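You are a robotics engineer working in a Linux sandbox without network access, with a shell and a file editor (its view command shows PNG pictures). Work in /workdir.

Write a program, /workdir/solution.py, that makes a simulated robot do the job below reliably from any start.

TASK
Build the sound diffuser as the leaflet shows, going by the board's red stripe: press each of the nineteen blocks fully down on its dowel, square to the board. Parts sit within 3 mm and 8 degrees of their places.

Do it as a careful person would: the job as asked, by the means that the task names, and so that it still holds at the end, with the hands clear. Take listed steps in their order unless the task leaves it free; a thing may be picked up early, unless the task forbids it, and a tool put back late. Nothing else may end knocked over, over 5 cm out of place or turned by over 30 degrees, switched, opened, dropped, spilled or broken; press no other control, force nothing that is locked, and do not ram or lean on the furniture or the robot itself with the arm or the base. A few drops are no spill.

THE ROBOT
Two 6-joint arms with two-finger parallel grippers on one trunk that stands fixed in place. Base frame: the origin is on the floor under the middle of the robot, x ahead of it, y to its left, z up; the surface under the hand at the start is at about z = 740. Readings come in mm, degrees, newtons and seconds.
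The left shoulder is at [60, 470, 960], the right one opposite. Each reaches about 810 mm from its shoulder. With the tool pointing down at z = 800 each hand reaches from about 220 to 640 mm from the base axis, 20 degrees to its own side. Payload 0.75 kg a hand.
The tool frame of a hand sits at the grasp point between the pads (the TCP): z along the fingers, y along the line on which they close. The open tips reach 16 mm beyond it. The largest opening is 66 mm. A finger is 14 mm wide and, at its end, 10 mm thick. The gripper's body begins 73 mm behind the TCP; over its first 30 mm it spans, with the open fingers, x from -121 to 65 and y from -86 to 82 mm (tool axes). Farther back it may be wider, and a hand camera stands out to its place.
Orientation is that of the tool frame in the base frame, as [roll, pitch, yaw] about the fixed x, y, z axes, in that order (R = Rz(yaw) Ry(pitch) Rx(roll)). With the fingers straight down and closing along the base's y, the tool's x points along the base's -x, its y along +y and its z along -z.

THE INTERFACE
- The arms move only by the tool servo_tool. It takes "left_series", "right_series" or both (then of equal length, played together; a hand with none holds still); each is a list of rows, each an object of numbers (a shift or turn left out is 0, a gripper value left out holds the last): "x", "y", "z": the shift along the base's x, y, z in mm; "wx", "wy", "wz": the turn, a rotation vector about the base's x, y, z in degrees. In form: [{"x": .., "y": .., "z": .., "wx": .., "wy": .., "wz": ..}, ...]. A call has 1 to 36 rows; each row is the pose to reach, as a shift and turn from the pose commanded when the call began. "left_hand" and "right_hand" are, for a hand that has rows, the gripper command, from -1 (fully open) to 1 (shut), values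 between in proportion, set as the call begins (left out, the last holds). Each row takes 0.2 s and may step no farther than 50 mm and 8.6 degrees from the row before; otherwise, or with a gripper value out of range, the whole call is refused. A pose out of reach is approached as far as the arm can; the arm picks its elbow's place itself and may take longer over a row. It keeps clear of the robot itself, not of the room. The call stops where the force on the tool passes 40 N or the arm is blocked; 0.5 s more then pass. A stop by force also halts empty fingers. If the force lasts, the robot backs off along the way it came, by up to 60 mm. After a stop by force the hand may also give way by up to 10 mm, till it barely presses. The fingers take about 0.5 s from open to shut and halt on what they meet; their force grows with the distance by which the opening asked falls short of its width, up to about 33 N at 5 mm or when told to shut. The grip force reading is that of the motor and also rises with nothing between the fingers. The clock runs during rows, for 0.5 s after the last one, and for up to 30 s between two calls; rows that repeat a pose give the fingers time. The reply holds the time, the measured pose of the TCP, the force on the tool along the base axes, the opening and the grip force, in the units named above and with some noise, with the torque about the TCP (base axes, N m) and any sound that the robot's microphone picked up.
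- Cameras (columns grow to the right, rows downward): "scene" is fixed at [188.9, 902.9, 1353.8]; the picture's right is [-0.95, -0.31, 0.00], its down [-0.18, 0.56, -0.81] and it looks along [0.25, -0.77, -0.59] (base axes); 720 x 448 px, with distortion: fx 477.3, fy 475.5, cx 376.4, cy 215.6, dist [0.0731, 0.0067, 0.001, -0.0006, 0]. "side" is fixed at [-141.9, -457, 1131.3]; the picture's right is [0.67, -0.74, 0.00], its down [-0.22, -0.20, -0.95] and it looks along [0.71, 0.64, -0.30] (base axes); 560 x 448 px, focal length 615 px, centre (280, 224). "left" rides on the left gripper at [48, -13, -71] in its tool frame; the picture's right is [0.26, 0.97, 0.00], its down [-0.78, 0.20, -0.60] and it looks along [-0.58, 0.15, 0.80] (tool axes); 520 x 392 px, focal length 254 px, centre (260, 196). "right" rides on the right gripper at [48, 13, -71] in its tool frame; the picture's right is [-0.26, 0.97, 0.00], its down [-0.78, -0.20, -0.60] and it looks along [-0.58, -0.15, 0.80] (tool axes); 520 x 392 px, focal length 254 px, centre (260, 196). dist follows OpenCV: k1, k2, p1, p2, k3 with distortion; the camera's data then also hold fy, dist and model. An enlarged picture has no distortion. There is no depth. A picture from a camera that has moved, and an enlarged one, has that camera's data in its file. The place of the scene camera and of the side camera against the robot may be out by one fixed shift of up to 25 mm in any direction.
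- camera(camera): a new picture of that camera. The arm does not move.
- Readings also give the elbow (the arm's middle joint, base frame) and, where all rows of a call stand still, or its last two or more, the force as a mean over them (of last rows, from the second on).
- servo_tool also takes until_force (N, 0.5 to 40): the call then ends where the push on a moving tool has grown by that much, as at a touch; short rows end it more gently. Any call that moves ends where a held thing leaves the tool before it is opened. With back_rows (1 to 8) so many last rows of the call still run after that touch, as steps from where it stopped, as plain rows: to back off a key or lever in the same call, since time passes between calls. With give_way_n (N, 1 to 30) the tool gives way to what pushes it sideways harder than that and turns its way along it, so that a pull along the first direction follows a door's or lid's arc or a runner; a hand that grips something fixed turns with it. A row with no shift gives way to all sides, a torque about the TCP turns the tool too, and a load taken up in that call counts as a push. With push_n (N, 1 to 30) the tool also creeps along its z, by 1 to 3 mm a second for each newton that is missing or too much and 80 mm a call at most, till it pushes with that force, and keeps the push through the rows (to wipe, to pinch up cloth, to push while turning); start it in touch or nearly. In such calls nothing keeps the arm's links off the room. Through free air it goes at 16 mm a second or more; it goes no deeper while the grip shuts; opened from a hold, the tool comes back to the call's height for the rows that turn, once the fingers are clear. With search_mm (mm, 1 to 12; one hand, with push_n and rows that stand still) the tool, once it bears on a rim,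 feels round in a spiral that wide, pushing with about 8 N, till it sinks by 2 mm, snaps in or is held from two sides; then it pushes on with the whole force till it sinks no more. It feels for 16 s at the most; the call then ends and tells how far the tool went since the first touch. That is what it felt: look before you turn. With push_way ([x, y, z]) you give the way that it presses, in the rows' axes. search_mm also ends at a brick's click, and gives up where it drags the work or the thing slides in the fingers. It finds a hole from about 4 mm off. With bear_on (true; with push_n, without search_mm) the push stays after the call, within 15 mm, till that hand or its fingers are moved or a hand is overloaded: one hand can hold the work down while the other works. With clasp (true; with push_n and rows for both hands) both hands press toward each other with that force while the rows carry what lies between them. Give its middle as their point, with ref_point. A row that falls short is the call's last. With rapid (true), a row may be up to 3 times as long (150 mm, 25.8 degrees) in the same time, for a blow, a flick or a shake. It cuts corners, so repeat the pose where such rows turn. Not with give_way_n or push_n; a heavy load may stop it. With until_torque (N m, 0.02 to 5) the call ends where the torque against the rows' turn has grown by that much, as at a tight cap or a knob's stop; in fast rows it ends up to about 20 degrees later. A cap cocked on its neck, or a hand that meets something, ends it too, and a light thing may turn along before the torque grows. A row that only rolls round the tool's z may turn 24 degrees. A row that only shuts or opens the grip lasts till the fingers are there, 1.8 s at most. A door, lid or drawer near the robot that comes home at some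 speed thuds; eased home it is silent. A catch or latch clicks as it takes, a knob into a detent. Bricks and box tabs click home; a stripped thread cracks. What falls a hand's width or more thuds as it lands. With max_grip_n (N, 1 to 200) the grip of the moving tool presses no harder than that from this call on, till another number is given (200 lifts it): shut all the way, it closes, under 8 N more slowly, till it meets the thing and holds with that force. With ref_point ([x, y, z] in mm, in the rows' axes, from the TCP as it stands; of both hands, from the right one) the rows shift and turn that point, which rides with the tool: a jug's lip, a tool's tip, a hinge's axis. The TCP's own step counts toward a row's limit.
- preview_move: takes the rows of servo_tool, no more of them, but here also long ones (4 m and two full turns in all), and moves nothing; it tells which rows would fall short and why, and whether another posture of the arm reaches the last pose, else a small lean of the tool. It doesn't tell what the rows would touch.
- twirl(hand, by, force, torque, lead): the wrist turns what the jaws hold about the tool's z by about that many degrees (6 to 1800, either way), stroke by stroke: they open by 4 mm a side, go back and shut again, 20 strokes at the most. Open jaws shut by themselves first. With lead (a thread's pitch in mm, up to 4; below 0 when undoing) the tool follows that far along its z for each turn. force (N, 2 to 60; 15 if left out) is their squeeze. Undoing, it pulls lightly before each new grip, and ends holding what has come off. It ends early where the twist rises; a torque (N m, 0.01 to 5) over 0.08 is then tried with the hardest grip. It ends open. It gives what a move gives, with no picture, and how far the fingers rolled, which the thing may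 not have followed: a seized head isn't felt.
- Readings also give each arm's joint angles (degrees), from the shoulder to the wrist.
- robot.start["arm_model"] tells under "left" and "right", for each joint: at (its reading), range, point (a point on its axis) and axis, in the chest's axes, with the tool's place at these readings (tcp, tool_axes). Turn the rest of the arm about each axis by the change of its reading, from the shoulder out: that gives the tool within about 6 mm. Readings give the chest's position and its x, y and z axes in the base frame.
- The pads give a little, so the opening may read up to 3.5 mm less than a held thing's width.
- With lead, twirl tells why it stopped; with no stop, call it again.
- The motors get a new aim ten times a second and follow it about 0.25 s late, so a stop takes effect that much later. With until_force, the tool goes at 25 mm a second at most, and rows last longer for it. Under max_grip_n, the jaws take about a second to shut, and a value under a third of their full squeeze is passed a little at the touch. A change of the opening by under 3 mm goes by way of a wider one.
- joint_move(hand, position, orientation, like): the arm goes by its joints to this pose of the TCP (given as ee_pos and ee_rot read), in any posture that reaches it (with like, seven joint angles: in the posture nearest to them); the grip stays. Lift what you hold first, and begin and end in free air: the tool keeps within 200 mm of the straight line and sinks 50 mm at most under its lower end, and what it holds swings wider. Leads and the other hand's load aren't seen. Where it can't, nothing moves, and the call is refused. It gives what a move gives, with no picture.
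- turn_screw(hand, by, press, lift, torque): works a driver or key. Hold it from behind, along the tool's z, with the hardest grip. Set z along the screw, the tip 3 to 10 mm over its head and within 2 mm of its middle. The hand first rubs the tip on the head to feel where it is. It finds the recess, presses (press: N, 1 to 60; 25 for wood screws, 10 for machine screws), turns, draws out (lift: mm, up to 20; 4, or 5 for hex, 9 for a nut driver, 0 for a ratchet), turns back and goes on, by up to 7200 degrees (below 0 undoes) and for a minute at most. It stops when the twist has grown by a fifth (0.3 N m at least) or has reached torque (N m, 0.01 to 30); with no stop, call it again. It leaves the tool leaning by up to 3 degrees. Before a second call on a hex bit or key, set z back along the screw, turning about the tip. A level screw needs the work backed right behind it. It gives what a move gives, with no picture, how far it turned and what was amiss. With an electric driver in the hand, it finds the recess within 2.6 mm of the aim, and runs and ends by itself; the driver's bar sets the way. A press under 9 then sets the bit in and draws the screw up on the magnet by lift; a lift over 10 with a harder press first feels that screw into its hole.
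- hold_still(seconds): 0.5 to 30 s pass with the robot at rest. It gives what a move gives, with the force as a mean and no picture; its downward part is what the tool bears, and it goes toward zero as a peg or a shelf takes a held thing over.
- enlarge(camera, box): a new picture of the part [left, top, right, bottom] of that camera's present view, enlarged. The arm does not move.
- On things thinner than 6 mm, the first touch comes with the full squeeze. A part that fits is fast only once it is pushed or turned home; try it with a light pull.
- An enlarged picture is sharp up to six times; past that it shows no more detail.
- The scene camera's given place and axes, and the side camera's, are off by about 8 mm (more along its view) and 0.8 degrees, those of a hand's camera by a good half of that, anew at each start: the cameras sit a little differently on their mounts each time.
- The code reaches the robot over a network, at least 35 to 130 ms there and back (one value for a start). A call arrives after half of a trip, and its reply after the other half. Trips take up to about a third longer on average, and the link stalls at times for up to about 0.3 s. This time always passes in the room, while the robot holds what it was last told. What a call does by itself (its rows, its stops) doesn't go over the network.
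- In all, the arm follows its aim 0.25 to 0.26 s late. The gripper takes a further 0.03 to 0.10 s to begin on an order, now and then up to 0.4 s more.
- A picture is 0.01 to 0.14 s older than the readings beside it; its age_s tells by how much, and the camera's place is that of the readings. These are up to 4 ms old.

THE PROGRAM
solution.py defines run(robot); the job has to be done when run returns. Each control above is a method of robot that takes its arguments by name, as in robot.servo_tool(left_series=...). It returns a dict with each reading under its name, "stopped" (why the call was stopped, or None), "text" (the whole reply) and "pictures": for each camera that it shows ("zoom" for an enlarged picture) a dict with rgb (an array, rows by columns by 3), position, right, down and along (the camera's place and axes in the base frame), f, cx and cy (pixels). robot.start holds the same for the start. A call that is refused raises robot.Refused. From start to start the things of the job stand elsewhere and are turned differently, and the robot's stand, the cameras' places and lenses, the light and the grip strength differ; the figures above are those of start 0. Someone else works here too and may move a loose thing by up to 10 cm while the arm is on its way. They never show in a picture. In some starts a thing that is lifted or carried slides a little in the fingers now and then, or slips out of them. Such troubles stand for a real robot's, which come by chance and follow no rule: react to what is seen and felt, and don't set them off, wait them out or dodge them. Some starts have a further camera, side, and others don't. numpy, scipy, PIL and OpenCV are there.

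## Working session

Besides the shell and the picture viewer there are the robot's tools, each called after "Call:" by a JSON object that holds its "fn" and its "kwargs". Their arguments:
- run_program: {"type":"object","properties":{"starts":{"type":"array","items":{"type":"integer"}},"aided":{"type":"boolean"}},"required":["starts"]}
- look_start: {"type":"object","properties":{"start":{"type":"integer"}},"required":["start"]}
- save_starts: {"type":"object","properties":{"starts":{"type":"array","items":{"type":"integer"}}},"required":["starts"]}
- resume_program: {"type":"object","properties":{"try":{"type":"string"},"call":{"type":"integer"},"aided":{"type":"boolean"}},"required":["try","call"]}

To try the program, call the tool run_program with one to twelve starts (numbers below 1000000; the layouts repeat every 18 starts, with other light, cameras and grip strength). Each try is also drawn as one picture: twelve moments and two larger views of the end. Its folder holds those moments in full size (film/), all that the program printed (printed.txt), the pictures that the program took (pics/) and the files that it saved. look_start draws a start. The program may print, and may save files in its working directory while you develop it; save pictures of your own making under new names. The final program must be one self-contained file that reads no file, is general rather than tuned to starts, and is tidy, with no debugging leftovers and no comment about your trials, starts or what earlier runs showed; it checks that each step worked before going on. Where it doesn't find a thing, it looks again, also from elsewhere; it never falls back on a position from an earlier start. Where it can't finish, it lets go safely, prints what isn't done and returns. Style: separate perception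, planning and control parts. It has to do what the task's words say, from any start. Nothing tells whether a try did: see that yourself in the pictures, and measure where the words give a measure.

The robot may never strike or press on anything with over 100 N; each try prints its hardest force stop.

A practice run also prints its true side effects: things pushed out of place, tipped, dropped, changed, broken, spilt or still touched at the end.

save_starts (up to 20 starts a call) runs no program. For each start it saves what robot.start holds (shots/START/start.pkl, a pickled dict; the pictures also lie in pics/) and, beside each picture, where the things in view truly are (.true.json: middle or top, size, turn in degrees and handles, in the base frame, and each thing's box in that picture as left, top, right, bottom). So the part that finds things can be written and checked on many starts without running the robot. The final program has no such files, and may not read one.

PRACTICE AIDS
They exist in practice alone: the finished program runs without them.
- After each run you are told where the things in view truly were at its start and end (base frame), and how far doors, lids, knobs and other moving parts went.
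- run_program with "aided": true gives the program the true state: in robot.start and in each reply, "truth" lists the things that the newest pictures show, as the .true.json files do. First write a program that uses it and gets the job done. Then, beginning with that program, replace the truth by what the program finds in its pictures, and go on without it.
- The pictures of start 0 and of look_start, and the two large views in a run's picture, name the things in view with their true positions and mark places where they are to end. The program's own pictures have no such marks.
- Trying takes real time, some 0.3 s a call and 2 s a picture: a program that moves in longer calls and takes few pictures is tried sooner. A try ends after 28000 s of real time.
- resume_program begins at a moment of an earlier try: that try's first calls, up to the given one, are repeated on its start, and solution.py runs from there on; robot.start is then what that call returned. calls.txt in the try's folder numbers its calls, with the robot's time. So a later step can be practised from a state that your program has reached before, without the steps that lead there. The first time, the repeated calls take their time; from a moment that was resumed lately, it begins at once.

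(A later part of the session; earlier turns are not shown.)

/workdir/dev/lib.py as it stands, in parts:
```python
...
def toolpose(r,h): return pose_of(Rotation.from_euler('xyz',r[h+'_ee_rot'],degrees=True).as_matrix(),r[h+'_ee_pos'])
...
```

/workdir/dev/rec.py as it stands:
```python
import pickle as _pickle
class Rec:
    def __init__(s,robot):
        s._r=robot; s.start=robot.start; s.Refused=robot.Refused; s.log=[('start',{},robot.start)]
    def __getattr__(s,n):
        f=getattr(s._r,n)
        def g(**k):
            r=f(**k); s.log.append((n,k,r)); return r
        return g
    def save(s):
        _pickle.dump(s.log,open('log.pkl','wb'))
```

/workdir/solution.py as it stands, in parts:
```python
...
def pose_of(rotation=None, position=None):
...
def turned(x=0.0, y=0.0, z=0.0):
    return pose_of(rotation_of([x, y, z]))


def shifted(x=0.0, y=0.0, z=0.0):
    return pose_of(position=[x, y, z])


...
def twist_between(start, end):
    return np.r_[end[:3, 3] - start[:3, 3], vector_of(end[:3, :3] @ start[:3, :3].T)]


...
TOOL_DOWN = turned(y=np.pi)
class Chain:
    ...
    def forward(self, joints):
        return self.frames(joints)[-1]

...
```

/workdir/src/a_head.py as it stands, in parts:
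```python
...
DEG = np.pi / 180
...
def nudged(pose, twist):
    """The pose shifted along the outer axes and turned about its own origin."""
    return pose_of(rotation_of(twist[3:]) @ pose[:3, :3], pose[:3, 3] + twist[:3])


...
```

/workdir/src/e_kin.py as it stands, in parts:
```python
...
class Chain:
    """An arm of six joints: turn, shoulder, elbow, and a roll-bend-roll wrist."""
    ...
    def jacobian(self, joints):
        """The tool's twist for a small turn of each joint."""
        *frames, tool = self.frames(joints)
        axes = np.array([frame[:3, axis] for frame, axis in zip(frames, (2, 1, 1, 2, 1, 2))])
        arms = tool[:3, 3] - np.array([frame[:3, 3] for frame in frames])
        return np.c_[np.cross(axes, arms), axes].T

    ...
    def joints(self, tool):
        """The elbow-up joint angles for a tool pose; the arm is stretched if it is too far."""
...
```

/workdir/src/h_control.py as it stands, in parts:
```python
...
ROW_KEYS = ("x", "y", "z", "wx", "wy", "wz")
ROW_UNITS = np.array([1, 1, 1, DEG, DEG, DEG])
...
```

View /workdir/start0/pics/000_scene.png

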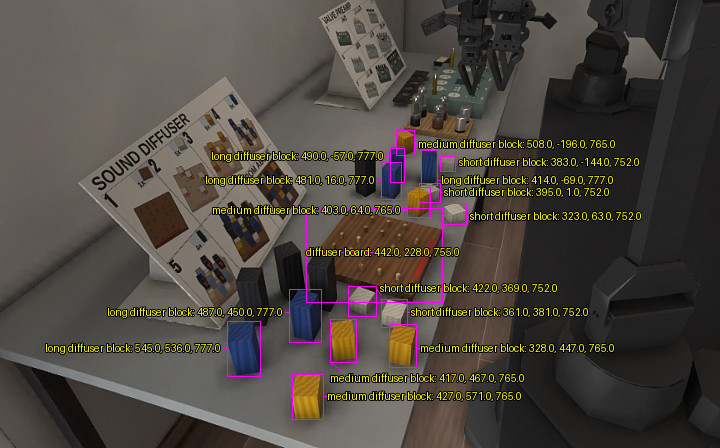

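```bash
cd /workdir && cat > dev/t5.py <<'E'
exec(open('dev/lib.py').read())
log=pickle.load(open('runs/007_start5/log.pkl','rb'))
st=log[0][2]
ch=Chain(st['arm_model']['left'],np.array(st['chest position']))
cmd=toolpose(st,'left');q0=ch.joints(cmd);c0=q0
print(log[1][2]['text'])
rows=[]
for i,(n,k,r) in enumerate(log):
    if n!='servo_tool' or 'left_series' not in k: continue
    path=[ch.joints(nudged(cmd,np.array([row[x] for x in ROW_KEYS])*ROW_UNITS)) for row in k['left_series']]
    cmd=nudged(cmd,np.array([k['left_series'][-1][x] for x in ROW_KEYS])*ROW_UNITS)
    P=toolpose(r,'left');q=ch.joints(P);c=path[-1]
    print(i,len(path),'lag',(c-q)/DEG,'dq',(q-q0)/DEG,'F',np.array(r['left_contact_force']),'lev %.2f'%(-ch.jacobian(q)[2,1]/400),r['stopped'] and 'STOP')
    if r['stopped']: cmd=P
    q0=q;c0=c
E
python3 dev/t5.py | cut -c1-170 | head -110
```

```text
time_s: 4.3
left_ee_pos: [429.8, 235.2, 994.8]
left_ee_rot: [179.4, -0.8, 179.9]
left_contact_force: [0.0, 1.3, -1.0]
left_wrist_torque: [0.0, -0.1, -0.02]
left_width: 66.0
left_finger_force: 0.1
left_joint angles: [32.4, 16.8, 0.0, 79.9, 0.0, 84.3, 32.2]
left_elbow: [181.0, 394.3, 1231.4]
right_ee_pos: [329.0, -400.1, 1028.2]
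right_ee_rot: [178.9, 0.7, -179.9]
right_contact_force: [8.3, 1.7, 3.4]
right_wrist_torque: [0.06, 0.27, 0.02]
right_width: 66.0
right_finger_force: 0.1
right_joint angles: [13.9, -15.5, 0.0, 112.6, 0.9, 82.0, 13.7]
right_elbow: [38.2, -478.1, 1264.7]
right joints allow a turn about the tool's z of: [160.0, -180.0]
chest position: [-0.1, -0.1, 960.0]
chest axes: [[1.0, 0.0, 0.0], [0.0, 1.0, 0.0], [0.0, 0.0, 1.0]]
2 6 lag [-0.03  0.59 -0.72 -0.22  0.43  0.09] dq [ -4.18  15.88 -18.04 -12.12  16.29  -4.9 ] F [-9.5  8.3 -1.5] lev 1.15 None
4 16 lag [-0.61 -0.72  0.52  1.3  -0.77 -1.08] dq [ -0.69 -19.21  40.31  11.98 -37.5   58.15] F [ 5.9 -5.2 -1.7] lev 1.01 None
6 36 lag [ 0.41  0.17  0.12 -1.29 -1.01  0.73] dq [  -7.33    7.14  -10.83    3.24    5.13 -138.61] F [-5.6  4.3 -0.2] lev 1.10 None
7 1 lag [ 0.39  0.18  0.13 -1.29 -1.03  0.47] dq [ 0.01  0.01 -0.03 -0.    0.02  0.01] F [-3.8  4.4  0. ] lev 1.10 None
9 20 lag [ 0.25 -0.14  0.23 -0.11 -0.49  0.09] dq [  7.71 -24.47  31.06  10.37 -20.    71.09] F [ 6.1 -4.9 -1.5] lev 0.88 None
11 1 lag [-0.02  0.05  0.04  0.12 -0.16 -0.22] dq [ 0.27 -0.19  0.2  -0.23 -0.33  0.31] F [ 6.  -6.2  0.1] lev 0.88 None
12 9 lag [ 0.1   0.98 -1.08 -0.08  0.58  0.11] dq [ 15.88  23.7  -27.62 -12.87  15.89  17.72] F [-8.7  2.8 -0.8] lev 1.09 None
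14 14 lag [-0.12  1.29 -0.81  0.19  0.53 -0.04] dq [ -0.35   8.54   5.74   0.24 -14.54   0.6 ] F [1.8 0.7 3.1] lev 1.08 None
16 12 lag [-0.07  2.12 -0.79 -0.1   0.18 -0.37] dq [ 0.41  4.66 -0.96  0.33 -3.26 -0.15] F [-5.1  1.6 16.1] lev 1.10 None
17 3 lag [ 0.08  1.94 -0.57  0.21  0.14 -0.54] dq [-0.15  0.18 -0.22 -0.31  0.04  0.17] F [-4.7  0.6 15.4] lev 1.10 None
18 12 lag [-0.02 -0.86 -0.65  0.22  0.2  -0.56] dq [  0.06 -14.11  -6.66  -0.18  19.74   0.15] F [ 1.1 -0.6 -6. ] lev 1.10 None
20 7 lag [-0.05  0.49 -0.95  0.06  0.45 -0.05] dq [-11.37  14.13 -21.33   0.85   9.54  -9.53] F [-10.1   6.7  -1.8] lev 1.26 None
21 11 lag [ 0.01  0.55  0.01  0.02 -0.23 -0.22] dq [  0.12   4.72   5.22   0.07 -10.1    0.46] F [ 0.5 -0.8  2.9] lev 1.26 None
23 6 lag [ 0.18  0.64 -0.59 -0.26  0.29  0.07] dq [-0.    0.46  2.34 -0.41 -3.59 -0.17] F [ 3.2 -1.9  3.1] lev 1.26 None
25 4 lag [ 0.26  0.75 -0.54 -0.4   0.28  0.19] dq [ 0.11  0.56  0.23  0.03 -1.15  0.19] F [ 2.3 -2.1  2.4] lev 1.26 None
27 3 lag [ 0.19  0.95 -1.18 -0.12  0.45  0.12] dq [ 0.14  0.39  0.2  -0.41 -0.6   0.13] F [-3.2  1.8  2.4] lev 1.26 None
29 2 lag [-0.14  0.79 -0.53 -0.07  0.2   0.03] dq [-0.11  0.61 -0.14  0.43  0.06 -0.53] F [-0.7  1.1  3.2] lev 1.26 None
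30 2 lag [-0.12  0.94 -0.4  -0.35  0.01  0.26] dq [-0.03  0.14 -0.03  0.07 -0.2   0.24] F [-4.4  3.6  5.9] lev 1.26 None
31 2 lag [ 0.11  0.82 -0.34 -0.1   0.11  0.01] dq [ 0.13  0.42  0.03 -0.25 -0.49  0.25] F [ 0.5 -0.2  4.5] lev 1.26 None
32 2 lag [-0.18  0.96 -0.68 -0.1   0.55 -0.17] dq [-0.07  0.17  0.41  0.22 -0.82 -0.29] F [ 2.  -0.8  3.2] lev 1.26 None
33 2 lag [-0.18  1.16 -1.27 -0.26  0.57 -0.03] dq [ 0.    0.1   0.   -0.05 -0.39  0.33] F [-0.3  1.2  4.4] lev 1.26 None
34 2 lag [-0.16  0.88 -1.07 -0.32  0.36 -0.15] dq [-0.01  0.48 -0.16  0.06 -0.04 -0.35] F [-4.6  3.9  4.5] lev 1.26 None
35 2 lag [-0.22  1.39 -0.55 -0.2   0.2   0.1 ] dq [ 0.06 -0.09  0.23 -0.12 -0.34  0.22] F [ 3.3 -2.2 13.6] lev 1.26 None
36 2 lag [-0.2   1.85 -0.54 -0.28 -0.18 -0.21] dq [-0.02 -0.03  0.06  0.08 -0.11 -0.16] F [-2.3  2.3 16.5] lev 1.26 None
37 2 lag [-0.21  2.43 -0.54 -0.32 -0.54  0.27] dq [ 0.01  0.06  0.09  0.05 -0.37 -0.02] F [-5.2  4.1 22.2] lev 1.26 None
38 2 lag [-0.33  2.8  -0.68 -0.17 -0.43 -0.13] dq [ 0.12  0.28  0.2  -0.15 -0.82  0.4 ] F [-6.   4.2 24.2] lev 1.26 None
39 2 lag [-0.23  3.44 -0.84 -0.1  -1.42 -0.32] dq [-0.1   0.25 -0.46  0.15  0.05 -0.28] F [-5.7  2.5  0.1] lev 1.27 STOP
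41 2 lag [-0.14 -2.1  -0.41 -0.22 -0.03 -0.21] dq [-0.02  0.15 -0.9  -0.07  0.61  0.73] F [  0.1  -0.9 -11.2] lev 1.28 None
42 1 lag [-0.12 -1.16 -0.35 -0.27  0.05 -0.09] dq [-0.02 -0.94 -0.06  0.05 -0.08 -0.12] F [ 1.4 -1.2 -4.2] lev 1.28 None
43 7 lag [-0.16 -1.56  0.15 -0.08 -0.24  0.04] dq [-0.   -4.2  -2.97 -0.13  5.89  0.11] F [ 0.4  0.2 -6.4] lev 1.30 None
45 4 lag [-0.12 -1.6   0.12  0.02  0.1   0.13] dq [-0.04 -3.16 -4.29 -0.22  5.83  0.01] F [ 1.9 -0.5 -5.5] lev 1.32 None
46 1 lag [-0.09 -1.51  0.13 -0.05  0.08  0.18] dq [-0.03 -0.1  -0.    0.07  0.02 -0.05] F [ 3.8 -1.7 -4.5] lev 1.32 None
47 16 lag [-0.62 -0.3   0.95  1.13 -0.94 -1.29] dq [ -0.33 -35.61  53.59  -1.89 -12.84  40.27] F [ 7.7 -4.7 -0.9] lev 0.76 None
49 14 lag [-0.9   1.39  0.58  1.6  -1.12 -1.84] dq [  0.41  13.42   5.98  -0.58 -18.09   0.32] F [ 1.2 -0.4  3.9] lev 0.75 None
51 11 lag [-0.86  1.6   0.4   1.9  -1.44 -2.3 ] dq [-0.79  6.4   1.36  1.28 -7.41 -1.07] F [1.7 0.1 3.8] lev 0.74 None
52 3 lag [-0.8   1.47  0.32  1.92 -1.03 -2.26] dq [-0.06  0.13  0.08 -0.03 -0.41 -0.04] F [ 3.9 -2.7  7.2] lev 0.74 None
53 12 lag [-0.82 -0.29  0.14  1.2  -0.34 -1.59] dq [ -0.08 -21.9   -8.68   1.14  29.04  -1.3 ] F [ 0.9 -0.6 -5.5] lev 0.76 None
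55 15 lag [-0.29  0.42 -0.45  0.08  0.54 -0.61] dq [ -6.23  37.42 -54.17   2.6   19.4  -46.39] F [-9.5  7.9 -1.1] lev 1.26 None
56 13 lag [-0.04  0.42  0.73 -0.15 -0.54 -0.08] dq [  0.83   5.49   6.87  -1.75 -12.66   1.61] F [ 1.2 -1.   2. ] lev 1.25 None
58 6 lag [ 0.07  0.51  0.43 -0.27 -0.28  0.31] dq [ 0.11  0.25  2.72 -0.87 -3.72  0.64] F [ 1.3 -1.   2.9] lev 1.25 None
60 4 lag [-0.17  0.63 -0.08 -0.15  0.14  0.11] dq [-0.74  0.58  0.91 -0.07 -1.56  0.37] F [ 2.1 -1.4  2.8] lev 1.24 None
62 4 lag [ 0.22  0.61 -0.56 -0.25  0.11 -0.11] dq [ 0.52  0.56 -0.99  2.26 -0.17 -2.52] F [-6.3  4.1  2.3] lev 1.25 None
64 2 lag [-0.01  0.67  0.21 -0.21 -0.13  0.21] dq [ 0.39  0.24  0.55 -2.24 -0.06  2.42] F [ 1.6 -0.8  2.9] lev 1.24 None
65 2 lag [-0.39  0.77  0.07 -0.14 -0.16  0.14] dq [-0.17  0.21  0.22 -0.07 -0.35  0.07] F [ 2.9 -0.8  4.7] lev 1.24 None
66 2 lag [-0.3   1.02  0.07 -0.08 -0.24  0.18] dq [-0.08  0.06  0.07  0.48 -0.29 -0.03] F [0.4 0.  7.4] lev 1.24 None
67 2 lag [ 0.17  0.77 -0.04 -0.64 -0.02  0.23] dq [ 0.07  0.57  0.17  0.02 -0.6  -0.05] F [-2.3  1.8  2.5] lev 1.24 None
68 2 lag [-0.01  0.73 -0.78 -0.14  0.04  0.18] dq [ 0.19  0.35 -0.04 -0.5  -0.43  0.05] F [-7.5  5.6  3.1] lev 1.24 None
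69 2 lag [-0.38  0.68 -0.58 -0.1  -0.22  0.04] dq [-0.19  0.26 -0.16  0.51  0.02  0.14] F [-5.   4.6  3.1] lev 1.24 None
70 2 lag [-0.41  1.15 -0.01 -0.56 -0.22 -0.6 ] dq [ 0.03 -0.04  0.33 -0.09 -0.49 -0.23] F [-6.   4.9 11.1] lev 1.24 None
71 2 lag [-0.5   1.56 -0.79 -0.3  -0.48 -0.06] dq [ 0.1   0.02 -0.   -0.26 -0.22  0.34] F [-11.7   9.8  16.8] lev 1.25 None
72 2 lag [-0.43  1.99 -0.41 -0.43 -0.73 -0.28] dq [-0.07  0.22 -0.32  0.14 -0.47 -0.64] F [-11.5  10.   20.4] lev 1.25 None
73 2 lag [-0.52  2.47  0.35 -0.34 -0.91  0.24] dq [ 0.09  0.19  0.11 -0.1  -0.52  0.34] F [-4.   5.1 24.3] lev 1.25 None
74 2 lag [-0.56  2.41  0.34 -0.42 -0.62  0.27] dq [ 0.04  0.97  0.02  0.08 -1.2  -0.02] F [-4.3  4.7 21.7] lev 1.26 None
76 2 lag [-0.35 -1.54  0.23  0.2   0.12 -0.34] dq [-0.71 -3.11  2.09  1.15 -2.19 -1.21] F [ 6.4 -3.8 -5.5] lev 1.27 None
77 1 lag [-0.28 -1.29  0.06 -0.14  0.61  0.01] dq [-0.07 -0.25  0.17  0.35 -0.49 -0.35] F [ 5.  -3.4 -5.3] lev 1.27 None
78 7 lag [-0.18 -1.28 -0.36 -0.38  0.15  0.11] dq [-0.21 -4.67 -1.83  0.12  5.49  0.19] F [ 0.6 -0.8 -6.3] lev 1.28 None
80 5 lag [-0.12 -1.43 -0.12 -0.15  0.07  0.11] dq [-0.27 -4.21 -4.06 -0.12  7.21  0.24] F [-0.4 -0.2 -5.3] lev 1.29 None
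81 1 lag [-0.13 -1.42 -0.05 -0.14 -0.02  0.1 ] dq [ 0.01 -0.02 -0.07 -0.    0.09  0.01] F [-0.1 -0.3 -5.3] lev 1.29 None
82 18 lag [ 0.02  0.41  0.81  0.97 -0.79 -0.7 ] dq [ 41.08 -38.82  55.22  -3.29 -11.12  38.48] F [ 7.6  0.3 -1.3] lev 0.68 None
84 11 lag [-0.25  1.54  0.46  1.43 -0.93 -1.23] dq [  0.41  10.96   5.12   0.01 -14.57  -0.62] F [1.8 0.5 3.6] lev 0.67 None
86 11 lag [-0.2   1.83  0.32  1.55 -1.37 -1.16] dq [-0.47  6.64  1.63  0.51 -7.93  1.47] F [ 1.3 -0.3  3.7] lev 0.67 None
87 3 lag [-0.08  1.83  0.22  1.35 -1.17 -1.06] dq [-0.12  0.01  0.1   0.2  -0.2  -0.09] F [-1.7  0.5  3.8] lev 0.67 None
88 12 lag [-0.27 -0.6   0.58  1.1  -0.75 -0.73] dq [  0.03 -21.3  -11.75   0.82  32.3   -0.91] F [ 0.5 -0.6 -5.6] lev 0.68 None
90 16 lag [-0.27  0.15 -0.12  0.06  0.53 -0.07] dq [-36.86  39.26 -51.42   1.48  13.32 -34.57] F [-7.9  5.5 -3. ] lev 1.21 None
91 13 lag [-0.11  0.56  0.42 -0.22 -0.06  0.25] dq [ -0.14   4.73   8.09  -1.43 -13.74   0.05] F [ 1.2 -1.3  2.3] lev 1.21 None
93 6 lag [-0.03  0.72  0.05  0.05  0.23  0.01] dq [ 0.25  1.18  0.84 -0.42 -1.56  1.52] F [ 0.7 -0.5  2.5] lev 1.20 None
95 4 lag [ 0.03  0.54  0.13  0.11  0.05 -0.16] dq [ 0.02  1.07  0.08  1.7  -0.61 -1.11] F [-0.1 -0.5  3.4] lev 1.20 None
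97 3 lag [-0.02  0.65  0.21 -0.22 -0.1   0.34] dq [ 0.23  0.21  0.2  -1.4  -0.63  1.01] F [ 1.2 -1.2  3.2] lev 1.20 None
99 2 lag [-0.2   0.54  0.18 -0.22 -0.22 -0.03] dq [-0.03  0.47  0.06 -0.11 -0.23  0.43] F [-0.8  0.5  3.7] lev 1.20 None
100 2 lag [-0.16  0.85 -0.18 -0.23  0.34 -0.28] dq [-0.04 -0.01  0.48  0.01 -0.97 -0.45] F [ 2.2 -1.4  3.2] lev 1.20 None
101 2 lag [-0.28  0.79  0.15  0.07 -0.1  -0.25] dq [ 0.12  0.35 -0.21 -0.3   0.03  0.67] F [-1.2  1.8  2.9] lev 1.20 None
102 2 lag [ 0.02  0.82  0.15 -0.05 -0.05  0.17] dq [-0.3   0.27  0.11  0.81 -0.46 -1.12] F [0.7 0.6 6.3] lev 1.20 None
103 2 lag [-0.01  1.08  0.25 -0.33 -0.37  0.19] dq [ 0.17  0.04  0.01 -0.42 -0.08  0.69] F [-3.1  2.6 11.1] lev 1.20 None
104 2 lag [-0.2   1.26  0.27  0.09 -0.55 -0.61] dq [ 0.19  0.03  0.04 -0.42 -0.09  0.11] F [-3.7  3.5 11.5] lev 1.20 None
105 2 lag [-0.36  1.63  0.36  0.71 -0.94 -0.69] dq [ 0.02  0.03  0.03  0.07 -0.14  0.08] F [-5.3  4.4 17.8] lev 1.20 None
106 2 lag [-0.37  1.95  0.46  0.58 -1.05 -0.63] dq [ 0.    0.1   0.02  0.12 -0.42 -0.06] F [-4.2  3.8 21.1] lev 1.20 None
107 2 lag [-0.36  2.56  0.48  0.52 -0.95 -0.59] dq [ 0.    0.03  0.13  0.06 -0.88 -0.03] F [-5.6  6.1 26.9] lev 1.21 None
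108 2 lag [-0.38  3.17  0.49  0.5  -1.21 -1.09] dq [ 0.02  0.03  0.12  0.02 -0.52  0.51] F [-12.3   9.6  31.2] lev 1.21 None
109 2 lag [-0.44  3.83  0.76  0.09 -1.1  -1.71] dq [ 0.07  0.22 -0.14 -0.28 -1.12  0.63] F [-11.5  10.3  35.5] lev 1.22 None
111 2 lag [-0.31 -1.39 -0.59 -0.05  0.45 -0.25] dq [-1.04 -0.23 -0.27  1.96  1.9  -2.8 ] F [ 0.5  1.3 -6.8] lev 1.21 None
112 1 lag [-0.27 -1.06 -0.13  0.07 -0.13 -0.09] dq [-0.04 -0.33 -0.46 -0.12  0.59 -0.16] F [ 0.9  0.3 -4.7] lev 1.22 None
113 7 lag [-0.11 -1.15 -0.42 -0.12  0.35 -0.  ] dq [-0.05 -4.4  -2.42 -0.1   5.67  0.39] F [ 1.3 -0.8 -5.7] lev 1.22 None
115 3 lag [-0.17 -1.61  0.1   0.19  0.22 -0.37] dq [ 0.01 -2.11 -2.8  -0.38  3.79  0.7 ] F [ 0.4  0.3 -5.4] lev 1.24 None
116 1 lag [-0.14 -1.59  0.16  0.05  0.16 -0.39] dq [-0.03 -0.02 -0.06  0.15  0.06  0.02] F [ 1.7 -0.2 -5.3] lev 1.24 None
117 10 lag [-0.12 -0.79  0.91  0.43 -0.42 -0.39] dq [ 21.39 -15.8   24.96  -1.76  -7.41  18.  ] F [10.2 -2.9 -1. ] lev 1.00 None
119 11 lag [-0.46  1.03  0.18  0.82 -0.01 -1.09] dq [ -0.11   7.7    4.79   0.31 -11.43  -0.29] F [ 2.7 -0.1  3.4] lev 0.99 None
121 11 lag [-0.37  0.9   0.22  0.92 -0.31 -1.01] dq [-0.29  4.75  1.07  0.03 -5.28 -0.32] F [-0.3 -0.6  3.5] lev 0.98 None
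122 3 lag [-0.28  0.85  0.2   0.73 -0.19 -0.79] dq [-0.09  0.05  0.02  0.19 -0.13 -0.23] F [ 2.2 -0.4  6.6] lev 0.98 None
123 12 lag [-0.22 -0.77 -0.19  0.79  0.22 -0.52] dq [ -0.16 -15.71  -9.52   0.22  23.95  -0.61] F [ 0.4 -0.1 -7. ] lev 0.99 None
125 13 lag [-0.23 -0.18  0.54 -0.08 -0.1  -0.22] dq [-29.31  23.13 -35.91   1.19  14.24 -27.75] F [-9.6  9.8 -2.5] lev 1.28 None
```

```bash
cd /workdir && python3 - <<'E'
import pickle
log=pickle.load(open('runs/007_start5/log.pkl','rb'))
print(log[39][2]['text']); print(log[39][2].keys()); print(log[17][2]['text'])
import glob
for f in glob.glob('runs/*/log.pkl'):
    l=pickle.load(open(f,'rb'))
    from collections import Counter
    print(f,Counter(n for n,_,_ in l))
E
cat dev/e3.py; cat runs/007_start5/calls.txt | head -20
```

```text
time_s: 65.0
left_ee_pos: [492.9, 205.0, 789.0]
left_ee_rot: [-179.4, 2.4, -175.5]
left_contact_force: [-5.7, 2.5, 0.1]
left_wrist_torque: [-0.04, -0.3, -0.02]
left_width: 32.9
left_finger_force: 24.5
left_joint angles: [31.8, 41.5, 0.0, 79.9, -1.1, 56.3, 36.8]
left_elbow: [267.4, 342.7, 1147.1]
right_ee_pos: [327.6, -400.5, 1028.8]
right_ee_rot: [178.9, 1.1, -179.9]
right_contact_force: [1.2, -0.3, 0.3]
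right_wrist_torque: [-0.01, 0.03, -0.01]
right_width: 66.0
right_finger_force: 0.1
right_joint angles: [14.0, -16.1, 0.0, 113.1, 0.8, 81.7, 13.7]
right_elbow: [35.0, -476.2, 1265.1]
left joints allow a turn about the tool's z of: [210.0, -130.0]
chest position: [-0.1, -0.1, 960.0]
chest axes: [[1.0, 0.0, 0.0], [0.0, 1.0, 0.0], [0.0, 0.0, 1.0]]
stops so far: 1, the hardest at 40 N
stopped in row 2 (left hand): the force on the tool passed its limit at 40 N (the readings are from after the stop); the commanded pose is now the measured one
dict_keys(['stopped', 'text', 'time_s', 'left_ee_pos', 'left_ee_rot', 'left_contact_force', 'left_wrist_torque', 'left_width', 'left_finger_force', 'left_joint angles', 'left_elbow', 'right_ee_pos', 'right_ee_rot', 'right_contact_force', 'right_wrist_torque', 'right_width', 'right_finger_force', 'right_joint angles', 'right_elbow', "left joints allow a turn about the tool's z of", 'chest position', 'chest axes', 'stops so far', 'stopped in row 2 (left hand)', 'truth', 'pictures'])
time_s: 38.5
left_ee_pos: [470.8, 315.2, 776.1]
left_ee_rot: [-179.8, 1.5, -173.4]
left_contact_force: [-4.7, 0.6, 15.4]
left_mean force: [-4.35, 1.09, 15.4]
left_wrist_torque: [0.45, 0.24, -0.04]
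left_width: 32.9
left_finger_force: 24.1
left_joint angles: [20.8, 33.1, 0.0, 99.6, -0.7, 45.9, 27.9]
left_elbow: [260.8, 390.8, 1180.2]
right_ee_pos: [327.6, -400.5, 1028.0]
right_ee_rot: [178.9, 1.0, -179.9]
right_contact_force: [1.9, 0.7, -0.5]
right_mean force: [1.89, 0.52, 0.07]
right_wrist_torque: [-0.02, 0.0, -0.01]
right_width: 66.0
right_finger_force: 0.1
right_joint angles: [14.0, -16.0, 0.0, 113.0, 0.8, 81.8, 13.7]
right_elbow: [35.0, -476.2, 1265.1]
left joints allow a turn about the tool's z of: [200.0, -140.0]
chest position: [-0.3, -0.3, 960.0]
chest axes: [[1.0, 0.0, 0.0002], [0.0, 1.0, 0.0002], [-0.0002, -0.0002, 1.0]]
runs/006_start3/log.pkl Counter({'servo_tool': 91, 'camera': 52, 'joint_move': 3, 'start': 1})
runs/004_start2/log.pkl Counter({'servo_tool': 74, 'camera': 18, 'enlarge': 4, 'start': 1})
runs/006_start8/log.pkl Counter({'servo_tool': 93, 'camera': 52, 'joint_move': 3, 'start': 1})
runs/007_start5/log.pkl Counter({'servo_tool': 136, 'camera': 49, 'start': 1})
runs/005_start2/log.pkl Counter({'servo_tool': 13, 'enlarge': 11, 'camera': 6, 'start': 1})
def toolpose(r,h): return pose_of(Rotation.from_euler('xyz',r[h+'_ee_rot'],degrees=True).as_matrix(),r[h+'_ee_pos'])
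class A:
    def __init__(s,robot,h):
        s.robot=robot;s.h=h;s.ch=Chain(robot.start['arm_model'][h],np.array([0,0,960.]));s.cmd=toolpose(robot.start,h)
    def go(s,T):
        s.r=s.robot.joint_move(hand=s.h,position=T[:3,3].tolist(),orientation=Rotation.from_matrix(T[:3,:3]).as_euler('xyz',degrees=True).tolist());s.cmd=T
        s.robot.log[-1][1]['cmd']=T
    def goq(s,q):
        q0=s.ch.joints(s.cmd);T=s.ch.forward(q);n=int(max(abs(q-q0).max()/(5*DEG),np.linalg.norm((T-s.cmd)[:3,3])/30,abs(q-q0).sum()/(8*DEG)))+1
        P=[s.ch.forward(q0+(q-q0)*i/n) for i in range(1,n+1)]
        while P:
            rows=[dict(zip(['x','y','z','wx','wy','wz'],map(float,twist_between(s.cmd,p)/[1,1,1,DEG,DEG,DEG]))) for p in P[:18]]
            s.r=s.robot.servo_tool(**{s.h+'_series':rows});s.cmd=P[:18][-1];P=P[18:]
            s.robot.log[-1][1]['cmd']=s.cmd
def main(robot):
    rng=np.random.default_rng(1)
    b=np.array([t for t in robot.start['truth'] if 'board' in t['name']][0]['centre'])
    L=A(robot,'left');R=A(robot,'right')
    R.go(shifted(330,-400,1020)@TOOL_DOWN)
    L.go(shifted(330,400,1020)@TOOL_DOWN)
    for a,n,lo,hi in ((R,10,[300,-200,900],[450,-30,930]),(L,26,[290,-30,890],[b[0]+40,480,930])):
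        while n:
            T=shifted(*rng.uniform(lo,hi))@turned(z=rng.uniform(-110,110)*DEG)@turned(y=rng.uniform(-25,15)*DEG)@TOOL_DOWN
            if a.ch.slack(T)<0 or abs(a.ch.joints(T)[5])>150*DEG: continue
            n-=1
            a.goq(a.ch.joints(T)); robot.camera(camera=a.h)
            if n%5==0:
                q=a.ch.joints(T)
                for sg in (1,-1):
                    a.goq(q+sg*2.5*DEG);a.goq(q);robot.camera(camera=a.h)
        if a is R: R.go(shifted(330,-400,1020)@TOOL_DOWN)
def run(robot):
    robot=Rec(robot)
    try: main(robot)
    finally: robot.save()
    print('\n'*3000)
1 4.3 s servo_tool
2 6.2 s servo_tool
3 6.3 s camera
4 10.9 s servo_tool
5 11.1 s camera
6 19.5 s servo_tool
7 20.3 s servo_tool
8 20.5 s camera
9 25.6 s servo_tool
10 25.7 s camera
11 27.1 s servo_tool
12 29.6 s servo_tool
13 29.7 s camera
14 33.5 s servo_tool
15 33.7 s camera
16 37.0 s servo_tool
17 38.5 s servo_tool
18 41.5 s servo_tool
19 41.7 s camera
20 44.0 s servo_tool
```

```bash
cd /workdir && cat > dev/e5.py <<'E'
def toolpose(r,h): return pose_of(Rotation.from_euler('xyz',r[h+'_ee_rot'],degrees=True).as_matrix(),r[h+'_ee_pos'])
class A:
    def __init__(s,robot,h):
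        s.robot=robot;s.h=h;s.ch=Chain(robot.start['arm_model'][h],np.array([0,0,960.]));s.cmd=toolpose(robot.start,h)
    def go(s,T):
        s.r=s.robot.joint_move(hand=s.h,position=T[:3,3].tolist(),orientation=Rotation.from_matrix(T[:3,:3]).as_euler('xyz',degrees=True).tolist());s.cmd=T
        s.robot.log[-1][1].update(cmd=T,tag='jm',h=s.h)
    def path(s,Q,tag):
        P=[s.ch.forward(q) for q in Q]
        rows=[dict(zip(['x','y','z','wx','wy','wz'],map(float,twist_between(s.cmd,p)/[1,1,1,DEG,DEG,DEG]))) for p in P]
        s.r=s.robot.servo_tool(**{s.h+'_series':rows});s.cmd=P[-1]
        s.robot.log[-1][1].update(cmd=s.cmd,tag=tag,h=s.h)
    def ramp(s,q,n,tag):
        q0=s.ch.joints(s.cmd); s.path([q0+(q-q0)*np.sin((k+1)/n*np.pi/2) for k in range(n)],tag)
def main(robot):
    L=A(robot,'left');R=A(robot,'right')
    R.go(shifted(330,-400,1020)@TOOL_DOWN)
    L.go(shifted(330,400,1020)@TOOL_DOWN)
    for a,ps in ((L,[(300,450,920,0,0),(400,300,920,60,0),(440,100,920,-40,0),(480,30,930,0,-20),(330,0,920,30,0)]),(R,[(330,-300,940,0,0),(380,-60,920,30,0)])):
        for k,(x,y,z,yaw,t) in enumerate(ps):
            T=shifted(x,y,z)@turned(z=yaw*DEG)@turned(y=t*DEG)@TOOL_DOWN
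            a.go(T);q=a.ch.joints(T)
            for sg in ((1,1,1,1,1,1),(1,-1,1,-1,1,-1)):
                sg=np.array(sg)*DEG
                for n in (10,4):
                    a.ramp(q+2*sg,n,'ramp%d'%n);a.ramp(q-2*sg,n,'ramp%d'%n)
            if k in (1,2) and a is L:
                sg=np.array((1,-1,1,-1,1,-1))*DEG
                for i in range(1,15): a.ramp(q+(-2+.2*i)*sg,2,'stair')
            amp=np.array([.5,1.3,1.,.6,.8,.6])*DEG
            for n,rep in ((16,1),(16,2)):
                a.ramp(q+2*sg,4,'pre')
                a.path([q+amp*(1-i/n)*(-1)**(i//rep) for i in range(1,n+1)],'dither%d'%rep);sg=-sg
        a.go(shifted(330,400 if a is L else -400,1020)@TOOL_DOWN)
def run(robot):
    robot=Rec(robot)
    try: main(robot)
    finally: robot.save()
    print('\n'*3000)
E
cat src/[a-h]_*.py dev/rec.py dev/e5.py > solution.py
```

```text
(no output)
```

Call:
{"fn": "run_program", "kwargs": {"starts": [5,21,40], "aided": true}}

```text
start 5: the program ran to its end; ended at 238 s after 123 calls; force stops 0; side effects: none; picture: runs/008_start5/film.png
truly, at the start (base frame, mm): diffuser board middle [405.0, 165.0, 755.0], turned -88.0 degrees; short diffuser block middle [462.0, 315.0, 752.0], turned -85.0 degrees; short diffuser block middle [277.0, -60.0, 752.0], turned -87.0 degrees; short diffuser block middle [308.0, 309.0, 752.0], turned -37.0 degrees; short diffuser block middle [389.0, -167.0, 752.0], turned 67.0 degrees; short diffuser block middle [310.0, -2.0, 752.0], turned -93.0 degrees; medium diffuser block middle [326.0, 479.0, 765.0], turned -174.0 degrees; medium diffuser block middle [440.0, 370.0, 765.0], turned -85.0 degrees; medium diffuser block middle [307.0, -113.0, 765.0], turned -7.0 degrees; medium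 diffuser block middle [315.0, 378.0, 765.0], turned 170.0 degrees; medium diffuser block middle [377.0, 9.0, 765.0], turned -87.0 degrees; long diffuser block middle [462.0, -132.0, 777.0], turned -35.0 degrees; long diffuser block middle [447.0, 21.0, 777.0], turned -13.0 degrees; long diffuser block middle [397.0, 450.0, 777.0], turned -97.0 degrees; long diffuser block middle [423.0, -46.0, 777.0], turned 103.0 degrees; long diffuser block middle [508.0, 455.0, 777.0], turned -56.0 degrees
truly, at the end (base frame, mm): diffuser board middle [405.0, 165.0, 755.0], turned -88.0 degrees; short diffuser block middle [462.0, 315.0, 752.0], turned -85.0 degrees; short diffuser block middle [277.0, -60.0, 752.0], turned -87.0 degrees; short diffuser block middle [308.0, 309.0, 752.0], turned -37.0 degrees; short diffuser block middle [389.0, -167.0, 752.0], turned 67.0 degrees; short diffuser block middle [310.0, -2.0, 752.0], turned -93.0 degrees; medium diffuser block middle [326.0, 479.0, 765.0], turned -174.0 degrees; medium diffuser block middle [440.0, 370.0, 765.0], turned -85.0 degrees; medium diffuser block middle [307.0, -113.0, 765.0], turned -7.0 degrees; medium diffuser block middle [315.0, 378.0, 765.0], turned 170.0 degrees; medium diffuser block middle [377.0, 9.0, 765.0], turned -87.0 degrees; long diffuser block middle [462.0, -132.0, 777.0], turned -35.0 degrees; long diffuser block middle [447.0, 21.0, 777.0], turned -13.0 degrees; long diffuser block middle [397.0, 450.0, 777.0], turned -97.0 degrees; long diffuser block middle [423.0, -46.0, 777.0], turned 103.0 degrees; long diffuser block middle [508.0, 455.0, 777.0], turned -56.0 degrees

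start 21: the program ran to its end; ended at 234 s after 123 calls; force stops 0; side effects: none; picture: runs/008_start21/film.png
truly, at the start (base frame, mm): diffuser board middle [371.0, 134.0, 755.0], turned -88.0 degrees; short diffuser block middle [392.0, 275.0, 752.0], turned -88.0 degrees; short diffuser block middle [314.0, -108.0, 752.0], turned -89.0 degrees; short diffuser block middle [309.0, 272.0, 752.0], turned -173.0 degrees; short diffuser block middle [296.0, -215.0, 752.0], turned -2.0 degrees; short diffuser block middle [289.0, -42.0, 752.0], turned 162.0 degrees; medium diffuser block middle [307.0, 394.0, 765.0], turned -21.0 degrees; medium diffuser block middle [385.0, 355.0, 765.0], turned -85.0 degrees; medium diffuser block middle [387.0, -211.0, 765.0], turned -83.0 degrees; medium diffuser block middle [325.0, 337.0, 765.0], turned -83.0 degrees; medium diffuser block middle [378.0, -39.0, 765.0], turned -92.0 degrees; long diffuser block middle [492.0, -143.0, 777.0], turned 47.0 degrees; long diffuser block middle [433.0, -11.0, 777.0], turned -87.0 degrees; long diffuser block middle [379.0, 424.0, 777.0], turned 27.0 degrees; long diffuser block middle [386.0, -110.0, 777.0], turned -94.0 degrees; long diffuser block middle [444.0, 341.0, 777.0], turned -58.0 degrees
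truly, at the end (base frame, mm): diffuser board middle [371.0, 134.0, 755.0], turned -88.0 degrees; short diffuser block middle [392.0, 275.0, 752.0], turned -88.0 degrees; short diffuser block middle [314.0, -108.0, 752.0], turned -89.0 degrees; short diffuser block middle [309.0, 272.0, 752.0], turned -173.0 degrees; short diffuser block middle [296.0, -215.0, 752.0], turned -2.0 degrees; short diffuser block middle [289.0, -42.0, 752.0], turned 162.0 degrees; medium diffuser block middle [307.0, 394.0, 765.0], turned -21.0 degrees; medium diffuser block middle [385.0, 355.0, 765.0], turned -85.0 degrees; medium diffuser block middle [387.0, -211.0, 765.0], turned -83.0 degrees; medium diffuser block middle [325.0, 337.0, 765.0], turned -83.0 degrees; medium diffuser block middle [378.0, -39.0, 765.0], turned -92.0 degrees; long diffuser block middle [492.0, -143.0, 777.0], turned 47.0 degrees; long diffuser block middle [433.0, -11.0, 777.0], turned -87.0 degrees; long diffuser block middle [379.0, 424.0, 777.0], turned 27.0 degrees; long diffuser block middle [386.0, -110.0, 777.0], turned -94.0 degrees; long diffuser block middle [444.0, 341.0, 777.0], turned -58.0 degrees

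start 40: the program ran to its end; ended at 235 s after 123 calls; force stops 0; side effects: none; picture: runs/008_start40/film.png
truly, at the start (base frame, mm): diffuser board middle [456.0, 170.0, 755.0], turned -90.0 degrees; short diffuser block middle [373.0, 323.0, 752.0], turned -83.0 degrees; short diffuser block middle [316.0, -61.0, 752.0], turned -114.0 degrees; short diffuser block middle [314.0, 321.0, 752.0], turned -149.0 degrees; short diffuser block middle [366.0, -153.0, 752.0], turned -17.0 degrees; short diffuser block middle [365.0, 36.0, 752.0], turned -90.0 degrees; medium diffuser block middle [365.0, 488.0, 765.0], turned -97.0 degrees; medium diffuser block middle [397.0, 388.0, 765.0], turned -152.0 degrees; medium diffuser block middle [459.0, -227.0, 765.0], turned -123.0 degrees; medium diffuser block middle [337.0, 382.0, 765.0], turned -77.0 degrees; medium diffuser block middle [465.0, 22.0, 765.0], turned 11.0 degrees; long diffuser block middle [662.0, -73.0, 777.0], turned 24.0 degrees; long diffuser block middle [575.0, -16.0, 777.0], turned -79.0 degrees; long diffuser block middle [441.0, 456.0, 777.0], turned -142.0 degrees; long diffuser block middle [400.0, -72.0, 777.0], turned -71.0 degrees; long diffuser block middle [562.0, 406.0, 777.0], turned 130.0 degrees
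truly, at the end (base frame, mm): diffuser board middle [456.0, 170.0, 755.0], turned -90.0 degrees; short diffuser block middle [373.0, 323.0, 752.0], turned -83.0 degrees; short diffuser block middle [316.0, -61.0, 752.0], turned -114.0 degrees; short diffuser block middle [314.0, 321.0, 752.0], turned -149.0 degrees; short diffuser block middle [366.0, -153.0, 752.0], turned -17.0 degrees; short diffuser block middle [365.0, 36.0, 752.0], turned -90.0 degrees; medium diffuser block middle [365.0, 488.0, 765.0], turned -97.0 degrees; medium diffuser block middle [397.0, 388.0, 765.0], turned -152.0 degrees; medium diffuser block middle [459.0, -227.0, 765.0], turned -123.0 degrees; medium diffuser block middle [337.0, 382.0, 765.0], turned -77.0 degrees; medium diffuser block middle [465.0, 22.0, 765.0], turned 11.0 degrees; long diffuser block middle [662.0, -73.0, 777.0], turned 24.0 degrees; long diffuser block middle [575.0, -16.0, 777.0], turned -79.0 degrees; long diffuser block middle [441.0, 456.0, 777.0], turned -142.0 degrees; long diffuser block middle [400.0, -72.0, 777.0], turned -71.0 degrees; long diffuser block middle [562.0, 406.0, 777.0], turned 130.0 degrees
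```

```bash
ls /workdir/runs
```

```text
002_start0
003_start0
003_start1
003_start11
003_start2
004_start2
005_start2
006_start3
006_start8
007_start5
008_start21
008_start40
008_start5
```

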